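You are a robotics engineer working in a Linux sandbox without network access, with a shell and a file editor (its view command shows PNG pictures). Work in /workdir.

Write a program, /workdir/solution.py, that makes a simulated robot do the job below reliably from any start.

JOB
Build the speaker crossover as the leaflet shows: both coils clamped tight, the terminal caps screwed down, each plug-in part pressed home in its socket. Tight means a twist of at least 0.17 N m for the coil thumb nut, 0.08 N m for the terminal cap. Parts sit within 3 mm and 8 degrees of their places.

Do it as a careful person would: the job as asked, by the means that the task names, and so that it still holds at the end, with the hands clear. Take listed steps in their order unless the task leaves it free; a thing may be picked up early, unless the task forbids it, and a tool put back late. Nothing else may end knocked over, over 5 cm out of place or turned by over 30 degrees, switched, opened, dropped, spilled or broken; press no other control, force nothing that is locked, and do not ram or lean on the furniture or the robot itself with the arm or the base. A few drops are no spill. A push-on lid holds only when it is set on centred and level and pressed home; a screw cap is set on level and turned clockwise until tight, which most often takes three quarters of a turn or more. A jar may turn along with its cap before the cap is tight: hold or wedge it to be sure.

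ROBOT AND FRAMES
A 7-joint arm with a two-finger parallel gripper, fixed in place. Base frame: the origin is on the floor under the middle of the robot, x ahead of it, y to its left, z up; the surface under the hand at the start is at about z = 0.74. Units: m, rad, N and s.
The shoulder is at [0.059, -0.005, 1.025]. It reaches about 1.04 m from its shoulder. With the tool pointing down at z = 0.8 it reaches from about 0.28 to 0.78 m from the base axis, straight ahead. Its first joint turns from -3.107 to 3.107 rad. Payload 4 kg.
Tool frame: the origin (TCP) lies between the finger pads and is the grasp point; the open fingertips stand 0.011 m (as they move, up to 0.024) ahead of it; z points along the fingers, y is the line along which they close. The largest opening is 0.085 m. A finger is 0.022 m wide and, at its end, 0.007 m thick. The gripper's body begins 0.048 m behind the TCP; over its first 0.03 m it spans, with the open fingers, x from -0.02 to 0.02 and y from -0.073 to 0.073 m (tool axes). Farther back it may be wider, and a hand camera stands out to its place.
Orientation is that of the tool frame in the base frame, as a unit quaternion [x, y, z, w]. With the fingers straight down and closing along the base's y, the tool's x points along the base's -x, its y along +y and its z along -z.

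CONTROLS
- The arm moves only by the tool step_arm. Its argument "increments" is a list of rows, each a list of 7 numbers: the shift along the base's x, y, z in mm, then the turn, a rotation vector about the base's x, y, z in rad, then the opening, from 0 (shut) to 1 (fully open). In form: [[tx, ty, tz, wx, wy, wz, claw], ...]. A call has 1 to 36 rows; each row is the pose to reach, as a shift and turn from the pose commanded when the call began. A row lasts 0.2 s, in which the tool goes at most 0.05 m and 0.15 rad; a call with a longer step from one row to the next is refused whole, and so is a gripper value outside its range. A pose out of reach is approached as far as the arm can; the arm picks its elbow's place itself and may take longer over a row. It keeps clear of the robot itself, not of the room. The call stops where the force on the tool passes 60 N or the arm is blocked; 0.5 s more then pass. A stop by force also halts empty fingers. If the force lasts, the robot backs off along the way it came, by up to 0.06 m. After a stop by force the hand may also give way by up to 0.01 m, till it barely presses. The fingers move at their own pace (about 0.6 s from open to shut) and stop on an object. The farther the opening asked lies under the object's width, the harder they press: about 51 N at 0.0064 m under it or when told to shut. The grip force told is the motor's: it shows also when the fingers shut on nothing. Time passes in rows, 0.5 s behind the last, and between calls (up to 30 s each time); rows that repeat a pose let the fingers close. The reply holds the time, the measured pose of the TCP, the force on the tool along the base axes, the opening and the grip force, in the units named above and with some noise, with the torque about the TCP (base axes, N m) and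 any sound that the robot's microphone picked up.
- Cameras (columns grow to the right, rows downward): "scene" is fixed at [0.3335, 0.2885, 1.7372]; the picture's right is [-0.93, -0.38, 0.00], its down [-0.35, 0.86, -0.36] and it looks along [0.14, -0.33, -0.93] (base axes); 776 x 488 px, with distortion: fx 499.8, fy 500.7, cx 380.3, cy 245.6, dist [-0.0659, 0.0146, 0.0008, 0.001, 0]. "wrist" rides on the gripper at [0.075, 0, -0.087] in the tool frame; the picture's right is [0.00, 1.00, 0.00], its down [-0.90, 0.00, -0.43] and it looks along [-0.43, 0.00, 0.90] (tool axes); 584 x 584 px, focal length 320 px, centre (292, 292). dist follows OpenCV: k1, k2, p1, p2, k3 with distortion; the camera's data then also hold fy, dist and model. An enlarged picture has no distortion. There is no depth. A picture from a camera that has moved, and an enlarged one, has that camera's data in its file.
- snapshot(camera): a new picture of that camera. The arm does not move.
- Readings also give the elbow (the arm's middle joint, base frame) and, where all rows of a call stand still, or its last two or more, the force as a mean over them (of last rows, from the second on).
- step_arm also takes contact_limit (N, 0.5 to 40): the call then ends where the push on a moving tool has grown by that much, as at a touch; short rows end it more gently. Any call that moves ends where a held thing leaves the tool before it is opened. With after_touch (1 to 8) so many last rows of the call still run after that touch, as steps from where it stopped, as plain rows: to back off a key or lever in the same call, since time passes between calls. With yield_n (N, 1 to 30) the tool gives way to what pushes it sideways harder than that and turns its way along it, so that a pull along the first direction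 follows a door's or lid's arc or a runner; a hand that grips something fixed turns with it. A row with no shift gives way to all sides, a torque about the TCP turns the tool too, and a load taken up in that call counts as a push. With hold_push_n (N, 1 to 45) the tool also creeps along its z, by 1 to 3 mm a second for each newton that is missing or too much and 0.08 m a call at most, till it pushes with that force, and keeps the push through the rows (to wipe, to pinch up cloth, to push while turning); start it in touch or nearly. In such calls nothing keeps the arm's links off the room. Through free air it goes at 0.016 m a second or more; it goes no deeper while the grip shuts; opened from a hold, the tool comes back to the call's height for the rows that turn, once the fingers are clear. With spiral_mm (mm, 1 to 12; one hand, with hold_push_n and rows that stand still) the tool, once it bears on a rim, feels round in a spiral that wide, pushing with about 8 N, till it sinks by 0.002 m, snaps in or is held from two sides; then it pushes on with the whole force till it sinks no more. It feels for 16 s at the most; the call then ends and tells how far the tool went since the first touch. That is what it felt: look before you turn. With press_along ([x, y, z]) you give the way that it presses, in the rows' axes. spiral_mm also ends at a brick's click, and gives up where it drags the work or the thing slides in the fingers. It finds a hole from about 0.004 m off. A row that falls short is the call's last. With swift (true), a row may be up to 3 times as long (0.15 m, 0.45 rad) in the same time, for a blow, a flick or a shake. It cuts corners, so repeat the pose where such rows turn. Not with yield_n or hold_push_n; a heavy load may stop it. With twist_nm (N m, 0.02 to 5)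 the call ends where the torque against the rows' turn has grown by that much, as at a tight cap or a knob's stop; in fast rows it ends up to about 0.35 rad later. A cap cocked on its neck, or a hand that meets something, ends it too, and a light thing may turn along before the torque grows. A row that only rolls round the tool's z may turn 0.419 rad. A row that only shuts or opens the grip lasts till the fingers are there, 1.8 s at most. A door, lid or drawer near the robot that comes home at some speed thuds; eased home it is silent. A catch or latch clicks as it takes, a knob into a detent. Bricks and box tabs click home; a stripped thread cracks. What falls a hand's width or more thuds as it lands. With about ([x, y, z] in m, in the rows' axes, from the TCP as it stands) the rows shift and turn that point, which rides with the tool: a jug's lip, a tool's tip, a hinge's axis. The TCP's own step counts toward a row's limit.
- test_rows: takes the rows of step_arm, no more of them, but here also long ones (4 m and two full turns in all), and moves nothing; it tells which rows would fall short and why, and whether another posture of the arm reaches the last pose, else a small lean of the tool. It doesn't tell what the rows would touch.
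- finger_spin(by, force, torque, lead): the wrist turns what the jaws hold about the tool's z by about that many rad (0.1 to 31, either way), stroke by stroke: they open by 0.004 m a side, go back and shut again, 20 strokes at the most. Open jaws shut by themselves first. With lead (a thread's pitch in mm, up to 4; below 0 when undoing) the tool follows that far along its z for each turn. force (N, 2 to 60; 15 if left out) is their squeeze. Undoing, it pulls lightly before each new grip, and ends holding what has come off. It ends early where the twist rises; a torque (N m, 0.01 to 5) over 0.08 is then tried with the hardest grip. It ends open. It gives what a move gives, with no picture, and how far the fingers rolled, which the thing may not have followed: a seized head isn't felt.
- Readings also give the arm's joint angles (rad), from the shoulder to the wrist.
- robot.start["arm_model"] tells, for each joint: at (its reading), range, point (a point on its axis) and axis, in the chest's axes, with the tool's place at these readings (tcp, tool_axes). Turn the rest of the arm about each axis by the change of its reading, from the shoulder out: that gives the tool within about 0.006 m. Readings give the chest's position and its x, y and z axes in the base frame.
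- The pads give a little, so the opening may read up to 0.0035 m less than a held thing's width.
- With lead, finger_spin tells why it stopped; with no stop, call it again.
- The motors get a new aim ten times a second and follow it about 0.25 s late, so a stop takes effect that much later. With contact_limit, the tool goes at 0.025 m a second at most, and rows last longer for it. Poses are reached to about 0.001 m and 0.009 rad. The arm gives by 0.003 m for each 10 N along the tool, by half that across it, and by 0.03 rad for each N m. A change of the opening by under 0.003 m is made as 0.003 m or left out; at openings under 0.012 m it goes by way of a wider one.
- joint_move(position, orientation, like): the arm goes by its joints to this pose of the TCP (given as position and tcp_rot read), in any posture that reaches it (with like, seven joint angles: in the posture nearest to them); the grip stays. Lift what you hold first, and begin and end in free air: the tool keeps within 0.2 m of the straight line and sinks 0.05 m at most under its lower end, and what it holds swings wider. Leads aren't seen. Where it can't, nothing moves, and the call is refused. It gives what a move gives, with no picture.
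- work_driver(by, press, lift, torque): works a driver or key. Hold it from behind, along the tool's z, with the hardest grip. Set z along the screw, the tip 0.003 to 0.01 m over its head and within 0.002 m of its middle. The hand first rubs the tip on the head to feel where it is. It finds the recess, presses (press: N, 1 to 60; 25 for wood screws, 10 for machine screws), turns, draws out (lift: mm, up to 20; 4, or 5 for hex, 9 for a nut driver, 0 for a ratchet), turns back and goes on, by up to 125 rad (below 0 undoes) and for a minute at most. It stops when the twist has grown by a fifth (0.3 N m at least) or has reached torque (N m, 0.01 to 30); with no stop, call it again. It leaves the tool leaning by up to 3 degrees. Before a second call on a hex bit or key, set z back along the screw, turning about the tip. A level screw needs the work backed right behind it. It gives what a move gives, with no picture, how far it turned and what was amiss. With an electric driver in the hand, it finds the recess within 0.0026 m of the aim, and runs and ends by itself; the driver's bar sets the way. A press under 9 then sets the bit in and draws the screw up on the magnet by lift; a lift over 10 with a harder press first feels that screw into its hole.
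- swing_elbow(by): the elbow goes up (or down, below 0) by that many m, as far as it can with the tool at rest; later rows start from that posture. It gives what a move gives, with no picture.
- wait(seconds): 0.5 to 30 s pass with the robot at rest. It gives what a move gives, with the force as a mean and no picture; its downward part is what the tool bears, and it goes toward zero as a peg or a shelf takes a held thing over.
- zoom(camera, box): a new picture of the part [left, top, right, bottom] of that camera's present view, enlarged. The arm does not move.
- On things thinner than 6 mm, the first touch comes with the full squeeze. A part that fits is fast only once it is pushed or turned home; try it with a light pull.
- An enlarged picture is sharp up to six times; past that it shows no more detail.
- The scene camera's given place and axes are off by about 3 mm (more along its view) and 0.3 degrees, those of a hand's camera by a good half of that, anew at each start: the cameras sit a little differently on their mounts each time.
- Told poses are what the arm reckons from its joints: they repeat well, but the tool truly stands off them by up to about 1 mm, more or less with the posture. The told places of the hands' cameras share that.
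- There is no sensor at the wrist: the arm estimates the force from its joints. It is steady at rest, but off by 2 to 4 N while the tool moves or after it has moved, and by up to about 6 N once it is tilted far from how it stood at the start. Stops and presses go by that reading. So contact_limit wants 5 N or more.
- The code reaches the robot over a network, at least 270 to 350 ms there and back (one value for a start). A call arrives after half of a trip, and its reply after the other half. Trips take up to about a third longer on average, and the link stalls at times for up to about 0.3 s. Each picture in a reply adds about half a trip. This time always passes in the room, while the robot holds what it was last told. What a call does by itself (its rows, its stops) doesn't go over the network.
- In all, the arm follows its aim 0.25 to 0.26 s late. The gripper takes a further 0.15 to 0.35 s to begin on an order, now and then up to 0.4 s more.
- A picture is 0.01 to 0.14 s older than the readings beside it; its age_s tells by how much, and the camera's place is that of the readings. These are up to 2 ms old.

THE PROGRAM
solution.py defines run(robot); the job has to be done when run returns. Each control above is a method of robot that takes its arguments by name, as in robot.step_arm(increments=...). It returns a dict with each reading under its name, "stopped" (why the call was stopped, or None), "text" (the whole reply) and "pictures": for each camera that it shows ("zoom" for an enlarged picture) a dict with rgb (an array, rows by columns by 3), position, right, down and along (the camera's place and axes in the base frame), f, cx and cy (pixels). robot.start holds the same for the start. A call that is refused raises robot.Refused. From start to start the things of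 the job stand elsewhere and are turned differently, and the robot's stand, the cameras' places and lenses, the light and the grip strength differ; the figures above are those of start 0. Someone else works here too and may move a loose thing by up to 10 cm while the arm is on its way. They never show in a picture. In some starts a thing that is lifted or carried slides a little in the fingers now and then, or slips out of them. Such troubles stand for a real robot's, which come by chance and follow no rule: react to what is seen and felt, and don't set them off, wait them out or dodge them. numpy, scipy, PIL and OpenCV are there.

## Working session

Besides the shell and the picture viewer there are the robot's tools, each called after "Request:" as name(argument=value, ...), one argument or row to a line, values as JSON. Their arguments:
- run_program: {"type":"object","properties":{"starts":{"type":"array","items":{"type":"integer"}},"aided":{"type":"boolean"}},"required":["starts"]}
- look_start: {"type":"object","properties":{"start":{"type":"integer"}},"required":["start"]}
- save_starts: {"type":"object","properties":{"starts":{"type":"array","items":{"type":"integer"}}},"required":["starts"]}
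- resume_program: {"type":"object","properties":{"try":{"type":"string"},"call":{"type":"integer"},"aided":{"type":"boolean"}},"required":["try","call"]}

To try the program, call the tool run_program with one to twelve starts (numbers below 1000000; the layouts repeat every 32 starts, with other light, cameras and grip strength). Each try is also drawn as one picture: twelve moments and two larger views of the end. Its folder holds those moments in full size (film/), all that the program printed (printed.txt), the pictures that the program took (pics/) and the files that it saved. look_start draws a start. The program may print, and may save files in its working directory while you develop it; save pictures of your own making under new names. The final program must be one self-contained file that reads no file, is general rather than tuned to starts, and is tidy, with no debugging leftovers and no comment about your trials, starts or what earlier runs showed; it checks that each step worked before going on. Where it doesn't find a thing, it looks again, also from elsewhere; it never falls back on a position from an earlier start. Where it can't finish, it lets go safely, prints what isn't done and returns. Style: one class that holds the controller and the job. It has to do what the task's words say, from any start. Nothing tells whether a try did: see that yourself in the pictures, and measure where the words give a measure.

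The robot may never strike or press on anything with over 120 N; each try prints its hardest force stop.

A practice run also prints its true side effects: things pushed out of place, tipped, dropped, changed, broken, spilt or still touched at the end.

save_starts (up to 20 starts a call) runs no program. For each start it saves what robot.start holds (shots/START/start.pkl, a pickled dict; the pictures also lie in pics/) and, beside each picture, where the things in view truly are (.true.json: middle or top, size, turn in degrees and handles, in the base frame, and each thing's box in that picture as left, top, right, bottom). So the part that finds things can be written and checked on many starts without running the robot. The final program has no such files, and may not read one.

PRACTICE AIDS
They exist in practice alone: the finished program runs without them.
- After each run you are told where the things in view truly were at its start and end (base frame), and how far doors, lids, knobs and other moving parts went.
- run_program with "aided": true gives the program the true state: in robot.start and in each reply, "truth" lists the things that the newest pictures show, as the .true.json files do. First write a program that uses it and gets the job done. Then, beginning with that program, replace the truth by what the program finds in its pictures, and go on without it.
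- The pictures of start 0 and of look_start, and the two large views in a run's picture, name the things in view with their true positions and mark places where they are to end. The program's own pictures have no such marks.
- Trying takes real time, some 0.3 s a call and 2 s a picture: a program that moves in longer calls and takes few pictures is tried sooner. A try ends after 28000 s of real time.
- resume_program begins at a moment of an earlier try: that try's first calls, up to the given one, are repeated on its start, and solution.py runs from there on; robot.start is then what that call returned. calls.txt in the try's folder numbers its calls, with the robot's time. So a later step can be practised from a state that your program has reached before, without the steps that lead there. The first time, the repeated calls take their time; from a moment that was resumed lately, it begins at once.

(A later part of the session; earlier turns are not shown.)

```bash
cd /workdir && cat dev_wrap.py; cat lg.sh sm.sh
```

```text
# ================= DEV ONLY
import pickle, time as _time
ONLY = None
#ONLY#
_log = open('log.txt', 'w'); _data = []; _job = [None]
def log(*a):
    j = _job[0]; print(f"{j.reading['time']:6.1f}" if j else '', *a, file=_log); _log.flush()
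def _f(v, n=1): return '[' + ' '.join(f'{x:.{n}f}' for x in np.ravel(v)) + ']'
def _T(T): return f'{_f(T[:3,3])} z{_f(T[:3,2],2)} x{_f(T[:3,0],2)}'
def _pack(v): return (cv2.imencode('.jpg', v.rgb, [cv2.IMWRITE_JPEG_QUALITY, 97])[1], v.matrix, v.eye)
def _truth(j, r, spec, near):
    best = min(((np.linalg.norm(carry(inv(j.frame), np.array(t['centre']) * 1000) - near), i, t) for i, t in enumerate(r.get('truth', [])) if 'size' in t and max(t['size']) < .06), default=None)
    return None if best is None else dict(best[2], P=carry(inv(j.frame), np.array(best[2]['centre']) * 1000))
class _Proxy:
    def __init__(s, robot): s.r = robot; s.start = robot.start; s.Refused = robot.Refused; s.n = 0; s.last = {}
    def __getattr__(s, name):
        def call(**k):
            s.n += 1
            try: r = getattr(s.r, name)(**k)
            except s.Refused as e:
                log('   REFUSED', name, str(e)[:200]); raise
            j = _job[0]
            if name in ('zoom', 'snapshot'): s.last = r
            elif name == 'test_rows':
                if 'would fall short' in r: log('   short', r['text'][:160].replace('\n', ' '))
            else:
                j.reading = r; o = {a: b for a, b in k.items() if a not in ('increments', 'position', 'orientation', 'like')}
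                if o or r['stopped'] or r.get('heard', 'snap') != 'snap' or name != 'step_arm' or len(k.get('increments', [])) == 1 and r['gripper_force'] > 1:
                    extra = {a: b for a, b in r.items() if not a.startswith(('joints allow', 'stopped in')) and a not in ('time', 'position', 'tcp_rot', 'wrist_force', 'wrist_torque', 'width', 'gripper_force', 'joint angles', 'elbow', 'chest position', 'chest axes', 'stopped', 'text', 'pictures', 'truth', 'mean force', 'stops so far')}
                    log(f'   #{s.n}', name[:6], *o.values(), _f(j.hand[:3, 3]), 'F' + _f(r['wrist_force'], 0), f"w{r['width']*1000:.1f} g{r['gripper_force']:.0f}", (r['stopped'] or '').replace('the force on the tool changed by as much as was asked', 'TOUCH').replace('stopped in ', '').split('; the commanded')[0][:130], extra or '')
            return r
        return call
def _wrap(name, after=None):
    f = getattr(Crossover, name)
    def g(self, *a, **k):
        log(f'#{self.robot.n}', name, a[0].name if a and isinstance(a[0], Spec) else '') if after is None else None
        r = f(self, *a, **k)
        if after: after(self, r, *a)
        return r
    setattr(Crossover, name, g)
for _n in ('survey', 'install', 'mount', 'set_down', 'free_hand', 'unwind'): _wrap(_n)
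_wrap('choose_grip', lambda j, r, spec, part, detour: log('  grip', _T(r[0]), f'lean{lean_of(r[0]):.0f} open{r[1]-r[2]} direct={r[3]} strain{arm_strain(r[0], j.shoulder):.1f}'))
_wrap('feel_top', lambda j, r, spec: log(f'  proud {r:.2f}'))
for _n in ('plug_in', 'thread_on'): _wrap(_n, lambda j, r, seat, *x: log('  IN', r, _f(j.offset_from(seat)), f'lean{lean_of(j.hand):.0f} head{bearing(j.hand[:3,2]):.0f}'))
_wrap('set_pins', lambda j, r, *x: log(f"  pins {r:.1f}:{j.reading['wrist_force'][2]:.0f}"))
_fc = find_cross
def find_cross(*a):
    r = _fc(*a); log('  cross', r); return r
_press = Crossover.press
def _pr(self, *a):
    cmd, tr = self.command, []
    def c(*b, **k):
        r = cmd(*b, **k); tr.append(f"{self.hand[2,3]-a[0]:.1f}:{self.reading['wrist_force'][2]:.0f}"); return r
    self.command = c; r = _press(self, *a); del self.command; log('  press', *tr[:-1], 'SNAP' * bool(self.snapped)); return r
Crossover.press = _pr
_cal = Crossover.calibrate
def _calib(self, known):
    f, n = self.frame, self.robot.n; _cal(self, known); d = inv(f) @ self.frame
    if self.robot.n - n > 8 or np.abs(d - np.eye(4)).max() > 1e-6: log('  calibrated', self.robot.n - n, _f(d[:3, 3]), f'{bearing(d[:3,0]):.2f}')
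Crossover.calibrate = _calib
_fl, _fh, _fp = fit_loose, fit_held, find_parts
_insurvey = [0]
def find_parts(views, wanted, white, trust):
    _insurvey[0] = 1; r = _fp(views, wanted, white, trust); _insurvey[0] = 0
    log('  found', ' '.join(str(KIT.index(s)) + _f(p[:2, 3], 0) for s, p in r.items()), 'missing', [s.name for s in wanted if s not in r])
    _data.append(dict(kind='survey', views=[_pack(v) for v in views], white=white, parts={s.name: p for s, p in r.items()}, n=_job[0].robot.n))
    return r
def fit_loose(spec, middle, views, white):
    T = _fl(spec, middle, views, white)
    if not _insurvey[0] and spec in _job[0].loose and np.linalg.norm(_job[0].loose[spec][:3, 3] - middle) < 1e-6:
        j = _job[0]; c = carry(T, (0, 0, -4 * bool(spec.pitch))); t = _truth(j, j.robot.last, spec, c)
        log('  seen', _T(T), spec.name[:9], _f(judge(spec, T, views, white), 2), 'flat' if laid_flat(spec, T) is not None else '', f"err{_f(c - t['P'])} tilt{t['tilt']}" if t else '')
        _data.append(dict(kind='loose', spec=spec.name, views=[_pack(v) for v in views], white=white, T=T, middle=middle, truth=t, n=j.robot.n))
    return T
def fit_held(spec, expected, hand, view, white):
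    T = _fh(spec, expected, hand, view, white); j = _job[0]; c = carry(T, (0, 0, -4 * bool(spec.pitch))); t = _truth(j, j.robot.last, spec, c)
    log('  held F' + _f(j.reading['wrist_force'], 0), 'd', _f((T - expected)[:3, 3]), 'rot', _f(np.degrees(rotvec_of(T @ inv(expected)))), f"err{_f(c - t['P'])} tilt{t['tilt']}/{np.degrees(np.arccos(min(1,T[2,2]))):.0f}" if t else '')
    _data.append(dict(kind='held', spec=spec.name, views=[_pack(view)], white=white, T=T, expected=expected, hand=hand, truth=t, n=j.robot.n))
    return T
_fs = find_socket
def find_socket(spec, view, white):
    r = _fs(spec, view, white); log('  socket', _f(r)); return r
_print = print
class _GiveUp(Exception): pass
def print(*a, **k):
    if 'file' in k: return _print(*a, **k)
    log('!!', *a)
    if a[0] is not None and ': ' in str(a[0]) and not str(a[0]).startswith('Not done'):
        if _job[0].attempt >= MOST: raise _GiveUp
    else: _print(*a, **k)
MOST = 3 if ONLY else 7
def run(robot):
    job = _job[0] = Crossover(_Proxy(robot))
    inst = job.install
    def install(spec):
        try: return inst(spec) if ONLY is None or KIT.index(spec) in ONLY else True
        except _GiveUp:
            _print('gave up', spec.name); log('GAVE UP', spec.name)
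            with suppress(Trouble): job.free_hand()
            job.held = None
            return spec.kind in ('plug', 'cap', 'nut')
    job.install = install
    try: job.build()
    finally:
        pickle.dump(dict(data=_data, frame=job.frame, err=job.camera_error), open('data.pkl', 'wb'))
#!/bin/bash
# lg.sh RUN FROM_TIME TO_TIME
awk -v a=$2 -v b=$3 '$1>=a && $1<=b' runs/$1/log.txt | grep -v "off before" | sed 's/  */ /g;s/ x\[[^]]*\]//;s/step_a //;s/-0\.00/0/g;s/0\.00/0/g;s/ strain0.0//' | cut -c1-${W:-150}
#!/bin/bash
# sm.sh RUN [pattern] : compact log
grep -E "${2:-install|IN |!!|proud|GAVE|calibrated|heard}" runs/$1/log.txt | grep -v short | sed -E 's/  +/ /g;s/^ //;s/^([0-9]+)\.[0-9]/\1/;s/step_a //;s/#[0-9]+ install/\n>>/;s/-0\.0/0/g;s/ w[0-9.]+ g[0-9]+//;s/.\x27heard\x27: \x27([a-z]+)\x27.?/\1/;s/!! [^:]*:/!!/;s/,? ?\x27stops so far.*//;s/; the commanded.*//;s/\(the readings[^)]*\)//' | tr '\n' '|' | sed 's/|>>/\n>>/g' | cut -c1-${W:-900}; echo
```

```bash
cd /workdir && cat src/a_base.py
```

```text
"""Builds the speaker crossover: coils, clamp discs, thumb nuts, terminal caps and plug-in parts.

Lengths are in mm. Places are in the job frame: its origin lies on the table under the middle of the
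circuit board, x runs to the right along the board, y towards the leaflet and z up. Poses are 4 x 4 matrices.
"""
from collections import namedtuple
from contextlib import suppress
from functools import cache, lru_cache, reduce
from itertools import product

import cv2
import numpy as np
from scipy.optimize import least_squares, linear_sum_assignment
from scipy.spatial.transform import Rotation

# ---------------------------------------------------------------- the kit

TABLE_HEIGHT = 740.0
MAT_TOP, FOAM_TOP, BOARD_TOP, POST_SEAT, SOCKET_TOP, BORE_LEVEL = 9.0, 19.0, 21.0, 28.7, 30.0, 28.8
TABLE = (-900, 900, -900, 900)  # left, right, front, back
MAT = (-350, 350, -225, 115)
BORDER = (-372, 372, -247, 137)
BOARD = (-125, 125, -82, 82)
FOAMS = [(160, 330, y - 18, y + 18) for y in (15, -65, -145)]
PIN_LENGTH, FUNNEL_RADIUS = 8.0, 2.4
FUSE_LIP = (0.6, 3.0)  # how far it stands out, and its height
NUT_COLLAR = (6.5, 3.0)  # its radius and height, under the knurled head
STUD_TOPS = {(-80, 32): 65, (-8, 32): 61}
POST_TOPS = {(52, 42): 40, (98, 42): 40}
TORQUES = {'nut': 0.27, 'cap': 0.17}  # N m: what counts as tight, plus a margin for the reading's error
MOST_PUSH = 47.0  # N
SUNK, PROUD = -4.5, 1.3  # between these, a part's top is felt at its right height
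SQUEEZE = 12.0  # how far under a part's width the fingers are told to shut
RELEASE = 4.0  # how far over it they open between mounted parts

# Ranges of (red, blue, brightness) tones against the grey mat, and how softly each range ends.
COLOURS = {
    'red': [((0.5, -0.3, -3), (3, 0.15, 3), (0.1, 0.08, 1))],
    'orange': [((0.38, -3, -3), (1.0, -0.28, 3), (0.06, 0.08, 1)),
               ((0.25, -0.4, 0.08), (0.6, -0.14, 3), (0.05, 0.04, 0.08))],
    'yellow': [((0.05, -3, -3), (0.42, -0.62, 3), (0.06, 0.1, 1)),
               ((-0.12, -3, 0.1), (0.25, -0.24, 3), (0.05, 0.06, 0.1)),
               ((-0.12, -3, -0.4), (0.11, -0.4, 3), (0.04, 0.08, 0.1))],
    'green': [((-3, -3, -3), (-0.48, -0.42, 3), (0.08, 0.08, 1))],
    'blue': [((-0.6, 0.25, -3), (0.0, 3, 3), (0.1, 0.1, 1))],
    'white': [((-0.08, -0.2, 0.08), (0.16, 0.06, 3), (0.05, 0.05, 0.25))],
    'grey': [((0.015, -0.14, -0.6), (0.16, 0.05, 0.27), (0.03, 0.04, 0.15))],
    'black': [((-0.03, -0.14, -3), (0.17, 0.12, -0.33), (0.04, 0.05, 0.22))],
    'coil': [((-0.02, -0.2, -3), (0.4, 0.08, -0.5), (0.05, 0.05, 0.3)),
             ((0.36, -3, -3), (3, -0.2, 3), (0.06, 0.08, 1))],
}

# kind: coil, disc, nut, cap or plug. size: of the body, as it stands in its place. place: of its foot's middle.
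Spec = namedtuple('Spec', 'name kind colour size round pitch place')
KIT = [
    Spec('large coil', 'coil', 'coil', (52, 52, 26), True, 0, (-80, 32, BOARD_TOP)),
    Spec('small coil', 'coil', 'coil', (38, 38, 22), True, 0, (-8, 32, BOARD_TOP)),
    Spec("large coil's disc", 'disc', 'white', (30, 30, 8), True, 0, (-80, 32, BOARD_TOP + 26)),
    Spec("small coil's disc", 'disc', 'white', (30, 30, 8), True, 0, (-8, 32, BOARD_TOP + 22)),
    Spec("large coil's thumb nut", 'nut', 'yellow', (22, 22, 12), True, 0, (-80, 32, BOARD_TOP + 34)),
    Spec("small coil's thumb nut", 'nut', 'yellow', (22, 22, 12), True, 0, (-8, 32, BOARD_TOP + 30)),
    Spec('red terminal cap', 'cap', 'red', (18, 18, 18), True, 0, (52, 42, POST_SEAT)),
    Spec('black terminal cap', 'cap', 'black', (18, 18, 18), True, 0, (98, 42, POST_SEAT)),
    Spec('white resistor', 'plug', 'white', (26, 11, 24), False, 15, (48, -16, SOCKET_TOP)),
    Spec('grey resistor', 'plug', 'grey', (26, 11, 24), False, 15, (48, -54, SOCKET_TOP)),
    Spec('relay', 'plug', 'orange', (28, 13, 25), False, 20, (92, -16, SOCKET_TOP)),
    Spec('fuse', 'plug', 'red', (30, 10, 22), False, 16, (92, -54, SOCKET_TOP)),
    Spec('film capacitor', 'plug', 'yellow', (31, 15, 25), False, 22, (2, -40, SOCKET_TOP)),
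    Spec('midrange capacitor', 'plug', 'green', (18, 18, 30), True, 7.5, (-44, -40, SOCKET_TOP)),
    Spec('bass capacitor', 'plug', 'blue', (25, 25, 40), True, 10, (-88, -40, SOCKET_TOP)),
]

WHITE_RESISTOR, GREY_RESISTOR = (spec for spec in KIT if spec.name.endswith('resistor'))
WHITENESS = 0.12  # the brightness that parts the two


# ---------------------------------------------------------------- geometry

def pose(position=(0, 0, 0), rotvec=(0, 0, 0)):
    matrix = np.eye(4)
    matrix[:3, :3] = Rotation.from_rotvec(rotvec).as_matrix()
    matrix[:3, 3] = position
    return matrix


def shift(x=0.0, y=0.0, z=0.0):
    return pose((x, y, z))


def turn(axis, degrees):
    return pose(rotvec=np.radians(degrees) * np.eye(3)['xyz'.index(axis)])


def spins(axis, degrees):
    """A stack of turns about one axis."""
    poses = np.tile(np.eye(4), (len(degrees), 1, 1))
    poses[:, :3, :3] = Rotation.from_euler(axis, np.reshape(degrees, (-1, 1)), degrees=True).as_matrix()
    return poses


def carry(matrix, points):
    """The points, given in a pose's own frame, in the frame around it."""
    return np.asarray(points, float) @ matrix[:3, :3].T + matrix[:3, 3]


def placed(matrix, position):
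    """The same orientation at another position."""
    matrix = matrix.copy()
    matrix[:3, 3] = position
    return matrix


def rotvec_of(matrix):
    return Rotation.from_matrix(matrix[:3, :3]).as_rotvec()


def wrap(degrees, period=360):
    return (degrees + period / 2) % period - period / 2


def bearing(vector):
    return np.degrees(np.arctan2(vector[1], vector[0]))


def inside(rectangle, x, y, margin=0.0):
    left, right, front, back = rectangle
    return (x > left - margin) & (x < right + margin) & (y > front - margin) & (y < back + margin)


inv = np.linalg.inv
DOWN = turn('y', 180)


def lean_and_yaw(tool):
    """Splits a tool pose into its lean from straight down (a level rotation vector) and its yaw."""
    axis = np.cross((0, 0, -1), tool[:3, 2])
    sine = np.linalg.norm(axis)
    lean = axis * np.arctan2(sine, -tool[2, 2]) / max(sine, 1e-9)
    return lean, bearing((pose(rotvec=-lean) @ tool @ DOWN)[:3, 0])


def lean_of(tool):
    return np.degrees(np.arccos(np.clip(-tool[2, 2], -1, 1)))


def tool_pose(position, yaw, lean=(0, 0, 0)):
    return pose(position, lean) @ turn('z', yaw) @ DOWN


# ---------------------------------------------------------------- the things on the table

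# A box by its half sizes, its upright edges rounded: a cylinder when the rounding is its radius.
Solid = namedtuple('Solid', 'pose half rounding')


def block(rectangle, top):
    left, right, front, back = rectangle
    middle = shift((left + right) / 2, (front + back) / 2, top - 100)
    return Solid(middle, ((right - left) / 2, (back - front) / 2, 100), 0)


def pillar(x, y, radius, top):
    return Solid(shift(x, y, top - 100), (radius, radius, 100), radius)


def body_of(spec, part, margin=0.0):
    half = np.array(spec.size) / 2 + margin
    return Solid(part, half, half[0] * spec.round)


def pins_of(spec, part):
    return Solid(part @ shift(z=-(spec.size[2] + PIN_LENGTH) / 2), (spec.pitch / 2 + 1, 1, PIN_LENGTH / 2), 0)


def foot_of(spec):
    """The middle of a part's underside, or between its pins' tips."""
    return np.array([0, 0, -spec.size[2] / 2 - (PIN_LENGTH if spec.pitch else 0)])


def seat_of(spec):
    """The part's pose in its place."""
    return shift(*spec.place) @ shift(z=spec.size[2] / 2)


@cache
def fixtures():
    """The table, the mat, the foam strips and the board with its studs, posts and sockets."""
    solids = [block(TABLE, 0), block(MAT, MAT_TOP), block(BOARD, BOARD_TOP)]
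    solids += [block(strip, FOAM_TOP) for strip in FOAMS]
    solids += [pillar(*place, 3, top) for place, top in (STUD_TOPS | POST_TOPS).items()]
    solids += [pillar(*place, 8.5, POST_SEAT) for place in POST_TOPS]
    for spec in KIT:
        if spec.pitch:
            (x, y, _), (half_x, half_y, _) = spec.place, np.array(spec.size) / 2 + 1
            solids.append(block((x - half_x, x + half_x, y - half_y, y + half_y), SOCKET_TOP))
    return solids


def distance(solid, points):
    """How far the points lie outside the solid; below 0 inside it."""
    local = np.abs(carry(inv(solid.pose), points)) - solid.half
    x, y, z = local[..., 0] + solid.rounding, local[..., 1] + solid.rounding, local[..., 2]
    side = np.hypot(np.maximum(x, 0), np.maximum(y, 0)) + np.minimum(np.maximum(x, y), 0) - solid.rounding
    return np.hypot(np.maximum(side, 0), np.maximum(z, 0)) + np.minimum(np.maximum(side, z), 0)


@cache
def relief():
    """The heights of the mat, the foam and the board with its fittings, on a grid of 1 mm."""
    grid = np.dstack(np.mgrid[-400:401, -300:301, 0:1])
    tops = [(solid, solid.pose[2, 3] + solid.half[2]) for solid in fixtures()]
    return reduce(np.maximum, (top * (distance(solid, grid + (0, 0, top - 1)) < 0) for solid, top in tops))


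def ground(x, y):
    """The height of what a loose part can lie on."""
    return relief()[np.clip(x + 400.5, 0, 800).astype(int), np.clip(y + 300.5, 0, 600).astype(int)]


# ---------------------------------------------------------------- pictures

# matrix: takes points to pixels. eye: the camera's place.
View = namedtuple('View', 'rgb matrix eye')


def camera_pose(picture):
    camera = np.eye(4)
    camera[:3, :3] = np.transpose([picture['right'], picture['down'], picture['along']])
    camera[:3, 3] = np.asarray(picture['position']) * 1000
    return camera


def make_view(picture, camera):
    lens = np.array([[picture['f'], 0, picture['cx'] - 0.5],
                     [0, picture.get('fy', picture['f']), picture['cy'] - 0.5], [0, 0, 1]])
    rgb = np.ascontiguousarray(picture['rgb'])
    if 'dist' in picture:
        rgb = cv2.undistort(rgb, lens, np.asarray(picture['dist'], float))
    return View(rgb, lens @ inv(camera)[:3], camera[:3, 3])


def project(view, points):
    rays = np.asarray(points, float) @ view.matrix[:, :3].T + view.matrix[:, 3]
    return rays[..., :2] / np.maximum(rays[..., 2:], 1.0)


def unproject(view, pixels, level):
    pixels = np.asarray(pixels, float)
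    rays = np.concatenate([pixels, np.ones_like(pixels[..., :1])], -1) @ inv(view.matrix[:, :3]).T
    return view.eye + rays * (level - view.eye[2]) / np.minimum(rays[..., 2:], -1e-6)


def sample(image, pixels):
    """The image at these pixels (an array of rows by columns by 2); 0 outside."""
    return cv2.remap(image, pixels.astype(np.float32), None, cv2.INTER_LINEAR)


def top_view(view, xs, ys, level):
    x, y = np.meshgrid(xs, ys)
    return sample(view.rgb, project(view, np.stack([x, y, np.full_like(x, level)], -1))).astype(np.float32)


def blur(image, sigma):
    return cv2.GaussianBlur(image, (0, 0), sigma)


def ramp(value, low, high):
    return np.clip((value - low) / (high - low), 0, 1)


def tones(rgb, white=(0, 0, 0)):
    """Red and blue against green, and the brightness, all as logarithms and counted from the tones `white`.
    A pixel that is nearly burnt out has lost the light's colour cast, and a burnt-out red is redder than it reads."""
    red, green, blue = np.moveaxis(np.log(np.asarray(rgb, np.float32) + 8), -1, 0)
    light = (red + green + blue) / 3
    cast, redness = ramp(-light, -5.56, -5.44), (red - green) * (1 + 0.5 * ramp(red, 5.52, 5.56))
    return np.stack([redness - cast * white[0], blue - green - cast * white[1], light - white[2]], -1)


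def find_mat(views):
    """The job frame, roughly, from views in the base frame: by the green board and border and the pink foam."""
    step = 5.0
    xs, ys = np.arange(-300, 1400, step), np.arange(-950, 950, step)
    green = pink = 0
    for view in views:
        red, blue, _ = np.moveaxis(tones(top_view(view, xs, ys, TABLE_HEIGHT + 14)), -1, 0)
        green = np.maximum(green, ramp(-red, 0.15, 0.3) * ramp(-blue, -0.02, 0.1))
        pink = np.maximum(pink, ramp(red, 0.1, 0.2) * ramp(blue, -0.22, -0.1))
    seen = np.dstack([green, pink]).astype(np.float32)
    grid = np.arange(-450, 451, step)
    points = np.dstack([*np.meshgrid(grid, grid), np.zeros((len(grid), len(grid)))])

    def match(yaw):
        x, y, _ = np.moveaxis(carry(turn('z', -yaw), points), -1, 0)
        board, mat = inside(BOARD, x, y, -7), inside(MAT, x, y)
        foam = sum(inside(strip, x, y) for strip in FOAMS)
        wanted = np.dstack([board + 0.5 * (inside(BORDER, x, y) & ~mat), 2.0 * foam])
        template = wanted - 0.5 * (mat[..., None] & (wanted == 0))
        _, best, _, (column, row) = cv2.minMaxLoc(cv2.matchTemplate(seen, template.astype(np.float32), cv2.TM_CCORR))
        middle = len(grid) // 2
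        return best / wanted.sum(), yaw, (xs[column + middle], ys[row + middle], TABLE_HEIGHT)

    yaw = max(map(match, range(-180, 180, 6)))[1]
    score, yaw, position = max(map(match, yaw + np.arange(-4, 4.1, 0.5)))
    return score, shift(*position) @ turn('z', yaw)


def bores_of(spec):
    return [(spec.place[0] + side * spec.pitch / 2, spec.place[1], BORE_LEVEL) for side in (-1, 1)]


def find_bores(view, bores, reach):
    """The bores that this view shows, and their pixels; their pattern is sought up to `reach` from its place."""
    step = 0.25
    xs, ys = np.arange(-135, 135, step), np.arange(-90, 20, step)
    light = blur(top_view(view, xs, ys, BORE_LEVEL).mean(2), 1.0)
    ring = cv2.circle(np.zeros((29, 29), np.uint8), (14, 14), 14, 1)
    around = cv2.erode(blur(light, 1.5), ring)
    dark = (around - blur(light, 2.0)) / (around + 8)
    spots = []
    for row, column in np.argwhere((dark == cv2.dilate(dark, np.ones((15, 15)))) & (dark > 0.3)):
        halfway = (around[row, column] + light[row, column]) / 2
        weight = np.maximum(halfway - light[row - 7:row + 8, column - 7:column + 8], 0)
        if weight.shape == (15, 15):
            offset = np.array([weight.sum(0), weight.sum(1)]) @ np.arange(-7, 8) / weight.sum()
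            spots.append((xs[column] + step * offset[0], ys[row] + step * offset[1], BORE_LEVEL))
    spots = np.reshape(spots, (-1, 3))
    best_gaps, best_score = None, min(4, 0.8 * len(bores))
    for yaw in np.arange(-0.2, 0.21, 0.04) * reach:
        offsets = spots[None] - carry(turn('z', yaw), bores)[:, None]
        for offset in offsets[np.linalg.norm(offsets, axis=-1) < reach]:
            gaps = np.linalg.norm(offsets - offset, axis=-1)
            score = np.maximum(1 - (gaps.min(1) / 3) ** 2, 0).sum()
            if score > best_score:
                best_gaps, best_score = gaps, score
    if best_gaps is None:
        return [], []
    matched = best_gaps.min(1) < 3
    return bores[matched], project(view, spots[best_gaps.argmin(1)[matched]])
```

```bash
cd /workdir && cat src/e_job.py
```

```text
    # ------------------------------------------------------------ finding the parts

    def unmounted(self):
        return [spec for spec in KIT if spec not in self.mounted]

    def survey(self):
        """Looks the whole table over for the parts that are not yet mounted, each time from other places."""
        aside = np.array([(0, 0), (45, 35), (-45, -25), (40, -35), (-40, 40)][self.surveys % 5])
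        self.surveys += 1
        views = []
        for row, y in enumerate((-180, -20, 140)):
            for x in (-300, -100, 100, 300)[::(-1) ** row]:
                with suppress(Trouble):
                    views.append(self.view_of(self.look((*((x, y) + aside), 10), 140, (0, -20, 310))))
        if len(views) < 6:
            raise Trouble('the table cannot be looked over')
        if self.white is None:
            self.white = find_white(views)
            score, edge = find_leaflet(views, self.white)
            if score > 0.4:
                self.leaflet = Solid(edge @ turn('x', -33) @ shift(0, 47, 150), (215, 50, 153), 0)
        taken = fixtures() + [body_of(spec, seat_of(spec), 3) for spec in self.mounted]

        def trust(spec, point):
            drawn = distance(self.leaflet, np.linspace(point, (0, 120, 320), 20)).min() < 0
            if drawn or point[2] > 25 and min(distance(solid, point) for solid in taken) < 3:
                return 0
            doubts = sum(np.linalg.norm(point - place) < 15 for other, place in self.doubted if other.size == spec.size)
            return 0.5 ** (doubts + (abs(point[0]) > 390))

        self.loose = find_parts(views, self.unmounted(), self.white, trust)

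    def inspect(self, spec):
        """Looks closely at a loose part from two sides, makes sure that it is this part, and gives its pose.
        A lying part is seen from its ends, which tell its top from its foot; a round capacitor from its flanks."""
        middle, axis = self.loose[spec][:3, 3], self.loose[spec][:3, 2]
        heading = bearing(axis) + 90 * (spec.round and spec.kind == 'plug') if abs(axis[2]) < 0.8 else 0
        side = carry(turn('z', heading + (0, 35, -35)[self.attempt % 3]), (60 if spec.pitch else 75, 0, 0))
        radius = 0.6 * max(spec.size) + 18
        views = [self.view_of(self.look(middle, radius, sign * side + (0, -15, 165))) for sign in (1, -1)]
        part = fit_loose(spec, middle, views, self.white)
        scores = judge(spec, part, views, self.white)
        rival_scores = [judge(rival, fit_loose(rival, part[:3, 3], views, self.white), views, self.white).mean()
                        for rival in kinds_of(self.unmounted())
                        if rival.size != spec.size and filling(rival, part, views, self.white) > 0.3]
        too_dull = spec == WHITE_RESISTOR and brightness(spec, part, views, self.white) < WHITENESS
        if too_dull or scores.min() < 0.17 or max(rival_scores, default=0) > 1.15 * scores.mean():
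            self.doubted.append((spec, self.loose.pop(spec)[:3, 3]))
            raise Trouble('it is not where it was seen')
        self.loose[spec] = part
        return part

    # ------------------------------------------------------------ taking and setting down

    def plans_for(self, spec, part, detour):
        """The ways to handle a loose part, cheapest first: (cost, holds, the pose it ends in, whether that is its
        seat). `detour` is the cost of first setting it down in a better way."""
        flat, plans = laid_flat(spec, part) is not None, []
        for holds in holds_of(spec):
            hold = holds.tools[holds.costs.argmin()]
            tool = part @ hold
            if lean_of(tool) > MOST_LEAN or abs(tool[2, 1]) > 0.6:
                continue
            cost = self.effort(tool) + 2 * abs(tool[2, 1])
            rest_cost, down = best_rest(spec, hold)
            plans.append((cost + rest_cost + detour, holds, resting(spec, down), False))
            if flat and holds.width == spec.size[0] and holds.pitch in ((-30, -35, -40) if spec.pitch else (0,)):
                for seat in seats_of(spec)[::1 if spec.pitch else 3]:
                    poor_sight = 0
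                    if spec.pitch:
                        poor_sight = 2 * self.is_hidden(spec, seat @ hold) - spec.round * (holds.pitch + 30) / 15
                    plans.append((cost + self.effort(seat @ hold) + poor_sight, holds, seat, True))
        return sorted(plans, key=lambda plan: plan[0])

    def choose_grip(self, spec, part, detour):
        """The best grip on a loose part; a rough pinch where the fingers cannot get at its sides."""
        solids, best_cost, best = self.solids(without=spec), 50, None
        for cost, holds, end, direct in self.plans_for(spec, part, detour):
            if cost > best_cost:
                break
            width, around = holds.width, solids if direct else [block(TABLE, MAT_TOP - 4)]
            costs = cost + holds.costs + tightness(end @ holds.tools, (width, width + RELEASE), around, 1)
            if direct and spec.kind in TORQUES:
                costs = costs + np.hypot(*holds.tools[:, :2, 3].T) / 4
            hopeful = np.flatnonzero(costs < best_cost)
            for play, extra in ((14, 0), (6, 0.4)) if len(hopeful) else ():
                tools = part @ holds.tools[hopeful]
                totals = costs[hopeful] + extra + tightness(tools, (width, width + play), solids, 1 if direct else -0.7)
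                if totals.min() < best_cost:
                    best_cost, best = totals.min(), Grip(tools[totals.argmin()], width + play, width, direct)
        if best_cost > detour + 4.5:
            for tool, width, cost in pinches_of(spec, part):
                cost += detour + 3 + self.effort(tool) + best_rest(spec, inv(part) @ tool)[0]
                if cost < best_cost:
                    cost += tightness([tool], (width, width + 6), solids, -0.7)[0]
                if cost < best_cost:
                    best_cost, best = cost, Grip(tool, width + 6, width, False)
        if best is None:
            raise Trouble('the fingers cannot get at it')
        return best

    def pick(self, spec, detour):
        """Takes the part up; tells whether it can be mounted as it is held."""
        part = self.inspect(spec)
        tool, self.width, width, direct = self.choose_grip(spec, part, detour)
        self.travel(backed_off(tool, 32), then=[tool])
        if not self.feel_way(tool, 10):
            self.move(tool)
        if np.linalg.norm((self.hand - tool)[:3, 3]) > 2.5:
            self.barred.append(tool)
            raise Trouble('the fingers met something')
        hand = placed(tool, self.hand[:3, 3])
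        self.set_fingers(width - SQUEEZE)
        if not -3 < self.reading['width'] * 1000 - width < 2.5:
            self.barred += [tool, tool @ turn('z', 180)]
            self.set_fingers(width + 12)
            self.doubted.append((spec, self.loose.pop(spec)[:3, 3]))
            raise Trouble('the fingers missed it')
        self.carried, self.held, self.snapped = spec, inv(hand) @ part, False
        self.held[1, 3] = 0
        del self.loose[spec]
        self.back_off(35)
        self.check_grip()
        return direct

    def is_holding(self):
        return self.held is not None and self.reading['width'] * 1000 > self.width + SQUEEZE - 5

    def check_grip(self):
        if not self.is_holding():
            raise Trouble('it slipped out of the fingers')

    def look_at_held(self):
        """Sees how the part sits in the fingers now, and gives the view. A tilt too slight to tell counts as none."""
        self.check_grip()
        spec, expected = self.carried, self.hand @ self.held
        view = self.view_of(self.take_picture(carry(expected, 0.4 * foot_of(spec)), 0.6 * max(spec.size) + 16))
        part = fit_held(spec, expected, self.hand, view, self.white)
        tilt = np.cross(part[:3, 2], expected[:3, 2])
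        if np.linalg.norm(tilt) < np.radians(4):
            part = placed(pose(rotvec=tilt) @ part, part[:3, 3])
        if spec.round and spec.pitch:
            part = part @ turn('z', find_cross(spec, part, view))
        self.held = inv(self.hand) @ part
        return view

    def release(self, play):
        self.set_fingers(self.reading['width'] * 1000 + play)
        self.held = None

    def set_down(self):
        """Lays the held part on a free spot of the mat, turned so that it is easy to take for mounting."""
        spec, solids = self.carried, self.solids()
        rest = resting(spec, best_rest(spec, inv(self.held))[1])
        if (lean := lean_of(rest @ inv(self.held))) > MOST_LEAN:
            rest = placed(pose(rotvec=lean_and_yaw(rest @ inv(self.held))[0] * (55 / lean - 1)) @ rest, rest[:3, 3])
        rest[2, 3] -= min(clearance([rest @ inv(self.held)], self.width + SQUEEZE, solids[:2])[0] + 4, 0)
        spots = np.mgrid[-290:291:36, -180:81:26, 0:1].reshape(3, -1).T
        room = np.min([distance(solid, spots + (0, 0, MAT_TOP + 5)) for solid in solids[2:]], 0) - max(spec.size) / 2
        parts, costs = [], []
        for spot, gap in zip(spots[room > 18], room[room > 18]):
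            for part in shift(*spot) @ spins('z', range(0, 360, 30)) @ rest:
                cost = np.linalg.norm(spot[:2] - self.hand[:2, 3]) / 600 + ramp(-gap, -45, -18)
                cost += 3 * arm_strain(tool_pose(spot + (0, 30, 40), 0), self.shoulder)
                if abs(part[2, 2]) < 0.5:
                    lean = np.cross((0, 0, 0.96), part[:3, 2])
                    again = tool_pose(part[:3, 3] + (0, 0, 14), bearing(part[:3, 2]), lean)
                    cost += min(self.effort(again), 9) + 5 * (clearance([again], 45, solids[2:])[0] < 8)
                parts.append(part)
                costs.append(cost)
        tools = [part @ inv(self.held) for part in parts]
        index = self.easiest([shift(z=8) @ tool for tool in tools], self.width + SQUEEZE + 13, 0, costs=costs)
        self.travel(shift(z=20) @ tools[index], then=[tools[index]])
        self.check_grip()
        self.feel_way(shift(z=-3) @ tools[index], 6, slowly=9)
        self.release(12)
        self.loose[spec] = parts[index]
        self.back_off(35)

    # ------------------------------------------------------------ mounting

    def over(self, seat, height):
        """The tool pose that has the held part so high over its seat."""
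        return shift(z=height) @ seat @ inv(self.held)

    def offset_from(self, seat):
        """Where the held part's foot is, from where it is to be."""
        return carry(self.hand @ self.held, foot_of(self.carried)) - carry(seat, foot_of(self.carried))

    def hover(self, seat, height):
        """Brings the held part exactly so high over its seat."""
        if stopped := self.move(self.over(seat, height + 4), stride=8) or self.move(self.over(seat, height), stride=1):
            raise Trouble(stopped)

    def thread_on(self, seat, entry):
        """Lowers the held part over its stud or post as far as it goes freely; tells whether it got there."""
        self.hover(seat, entry + 2)
        self.feel_way(self.over(seat, entry - 3), 8, slowly=9)
        if self.offset_from(seat)[2] > entry - 1.5:
            self.command(self.robot.step_arm, increments=self.rows([self.aim] * 5), hold_push_n=10, spiral_mm=4)
            seat = shift(*self.offset_from(seat)[:2]) @ seat
        enough = entry - 2.2 if self.carried.kind in TORQUES else 2.5
        for force in (8, 11, 14):
            self.feel_way(self.over(seat, -1.5), force, slowly=12)
            if self.offset_from(seat)[2] < enough:
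                return True
        return False

    def set_pins(self, seat, height):
        """Lowers the held part's pins with a light push, aiming at this height over the seat; tells where they stay."""
        self.hover(seat, PIN_LENGTH + 2)
        if stopped := self.follow(between(self.aim, self.over(seat, height), 0.7)):
            raise Trouble(stopped)
        return self.offset_from(seat)[2]

    def plug_in(self, seat):
        """Pushes the held part into its socket, if its pins sink deeper there than on the socket's top beside
        the funnels. Tells whether they went in."""
        on_top = self.set_pins(shift(y=-4.2) @ seat, 4)
        self.follow(between(self.aim, shift(z=8) @ self.aim, 3))
        if self.set_pins(seat, 1.5) > on_top - 0.6:
            return False
        return self.press(self.over(seat, 0)[2, 3]) > 18 or self.snapped

    def mount(self, spec):
        """Sets the held part onto its stud or post, or its pins into their socket, and keeps hold of it."""
        entry = PIN_LENGTH if spec.pitch else (STUD_TOPS | POST_TOPS)[spec.place[:2]] - spec.place[2]
        width, seats = self.width + SQUEEZE + RELEASE, seats_of(spec)
        seat = seats[self.easiest(seats @ inv(self.held), width, 0.5)]
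        self.travel(self.over(seat, entry + 12), then=[self.over(seat, 0)])
        for _ in range(3):
            view = self.look_at_held()
            tool = self.over(seat, 0)
            if clearance([tool], width, self.solids())[0] < -0.5 or lean_of(tool) > (50 if spec.pitch else 4):
                raise Trouble('it has slid in the fingers')
            if spec.pitch:
                # The picture tells nothing along its line of sight, so after a miss the aim goes nearer or farther.
                onward = carry(turn('z', bearing(spec.place - view.eye)), ((0, 1.5, -1.5)[self.misses % 3], 0, 0))
                across = 0 if self.is_hidden(spec, self.hand) else find_socket(spec, view, self.white)
                went_on = self.plug_in(shift(*onward + across) @ seat)
            else:
                went_on = self.thread_on(seat, entry)
            self.check_grip()
            self.misses = 0 if went_on else self.misses + 1
            if went_on:
                self.mounted.append(spec)
                return
            self.move(shift(z=entry + 12 - self.offset_from(seat)[2]) @ self.aim, stride=4)
        raise Trouble('it does not go on')

    def feel_top(self, spec):
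        """Touches the part in its place with the shut fingers; tells how far it stands higher than it should."""
        beside = 16 if spec.place[:2] in STUD_TOPS else 0
        top = np.add(spec.place, (0, 0, spec.size[2] + finger_tip(0)))
        tools = [tool_pose(top, yaw) @ shift(x=beside) for yaw in range(0, 360, 30)]
        tool = tools[self.easiest([shift(z=2) @ tool for tool in tools], 0, 1)]
        self.width = 0.0
        self.travel(shift(z=16) @ tool, then=[tool])
        self.feel_way(shift(z=SUNK - 2) @ tool, 7, slowly=17.5)
        return (self.hand - tool)[2, 3]

    def screw_down(self, spec):
        """Turns the nut or cap between the fingers until it is tight; tells whether it got so."""
        if np.linalg.norm(self.hand[:2, 3] - spec.place[:2]) > 1.8 and self.held is not None:
            self.release(8)
            self.move(placed(self.aim, (*spec.place[:2], self.hand[2, 3])))
        self.held = None
        for _ in range(4):
            stopped = self.command(self.robot.finger_spin, by=20, force=20, torque=TORQUES[spec.kind], lead=1)
            self.width = self.reading['width'] * 1000
            if stopped:
                return 'torque asked for' in stopped
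        return False

    def press_top(self, proud):
        """Presses a plug-in part home with the shut fingers, which stand on it."""
        lowest = self.hand[2, 3] - proud - 3
        self.snapped = self.snapped and proud < PROUD
        self.follow(between(self.aim, shift(z=-9) @ self.aim, 1))
        self.press(lowest)

    def screw_again(self, spec, proud):
        """Takes a new hold of the nut or cap that the fingers stand on and tightens it; tells whether it got tight."""
        self.back_off(25)
        self.width = spec.size[0] + 10.0
        height = spec.size[2] + proud - 7.5 + finger_tip(spec.size[0])
        tool = placed(self.aim, np.add(spec.place, (0, 0, height)))
        self.move(shift(z=20) @ tool, stride=8)
        self.feel_way(tool, 10)
        return self.screw_down(spec)

    def fasten(self, spec):
        """Screws or presses the mounted part home, and feels that it sits at its height."""
        fast = spec.kind in ('coil', 'disc')
        if self.held is not None:
            if spec.kind in TORQUES:
                fast = self.screw_down(spec)
            else:
                self.release(RELEASE)
            self.back_off(45)
        for tries_left in (3, 2, 1, 0):
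            proud = self.feel_top(spec)
            if fast and SUNK < proud < PROUD:
                self.back_off(20)
                return
            if tries_left and spec.pitch and SUNK < proud < 6.5:
                self.press_top(proud)
                fast = True
            elif tries_left and spec.kind in TORQUES and SUNK < proud < 12:
                fast = self.screw_again(spec, proud)
            self.back_off(25)
        if proud < SUNK:
            self.mounted.remove(spec)
            raise Trouble('it is not in its place')
        if spec.kind not in TORQUES:
            self.mounted.remove(spec)
            self.loose[spec] = shift(z=proud) @ seat_of(spec)
        raise Trouble('it is not home')

    # ------------------------------------------------------------ the job

    def put_aside(self, spec):
        self.pick(spec, 0)
        self.set_down()

    def bring(self, spec):
        """Fetches the part and mounts it; one that lies awkwardly is first set down in a better way."""
        if spec not in self.loose:
            self.survey()
        if spec not in self.loose:
            raise Trouble('it was not found')
        for other, part in list(self.loose.items()):
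            hemming = self.attempt > 2 and np.linalg.norm((part - self.loose[spec])[:3, 3]) < 30 + max(spec.size) / 2
            if other != spec and (inside(BOARD, *part[:2, 3]) or hemming):
                self.put_aside(other)
        self.calibrate(known=True)
        for detour in (4, 8, 12, 12, 12):
            if self.pick(spec, detour):
                self.mount(spec)
                return
            self.set_down()
        raise Trouble('it cannot be turned the right way')

    def free_hand(self):
        """After trouble: gets the hand clear and empty. A part lost over its place may well have dropped into it."""
        if self.held is not None and not self.is_holding() and self.carried not in self.mounted:
            if np.linalg.norm(self.offset_from(seat_of(self.carried))[:2]) < 6:
                self.mounted.append(self.carried)
        if self.held is not None and self.carried in self.mounted:
            self.release(RELEASE)
        self.back_off(max(100 - self.hand[2, 3], 5))
        if self.is_holding():
            self.look_at_held()
            self.set_down()
        self.held = None

    def install(self, spec):
        for self.attempt in range(14):
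            try:
                if self.attempt:
                    self.free_hand()
                if spec not in self.mounted:
                    self.bring(spec)
                self.fasten(spec)
                return True
            except (Trouble, self.robot.Refused) as trouble:
                print(f'{spec.name}: {trouble}')
        return False

    def is_seated(self, spec):
        proud = self.feel_top(spec)
        self.back_off(20)
        return SUNK < proud < PROUD

    def withdraw(self):
        """Lets go of anything still held where it finds support, and raises the open hand."""
        with suppress(Trouble):
            self.free_hand()
        if self.is_holding():
            self.feel_way(placed(self.aim, (*self.hand[:2, 3], 0)), 8)
            self.release(12)
        self.back_off(max(200 - self.hand[2, 3], 5))
        self.set_fingers(85)

    def build(self):
        """Installs the parts in the leaflet's order, then feels the plug-in parts over and mends what came loose."""
        left = list(KIT)
        try:
            self.locate_board()
            self.calibrate(known=False)
            for _ in range(2 * len(KIT)):
                if not left or not self.install(left[0]):
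                    break
                left = left[1:] or [spec for spec in KIT if spec.pitch and spec != left[0] and not self.is_seated(spec)]
        except (Trouble, self.robot.Refused) as trouble:
            print(f'Stopped: {trouble}')
        with suppress(self.robot.Refused):
            self.withdraw()
        print('Not done: ' + ', '.join(spec.name for spec in left) if left else 'The crossover is built.')


def run(robot):
    Crossover(robot).build()
```

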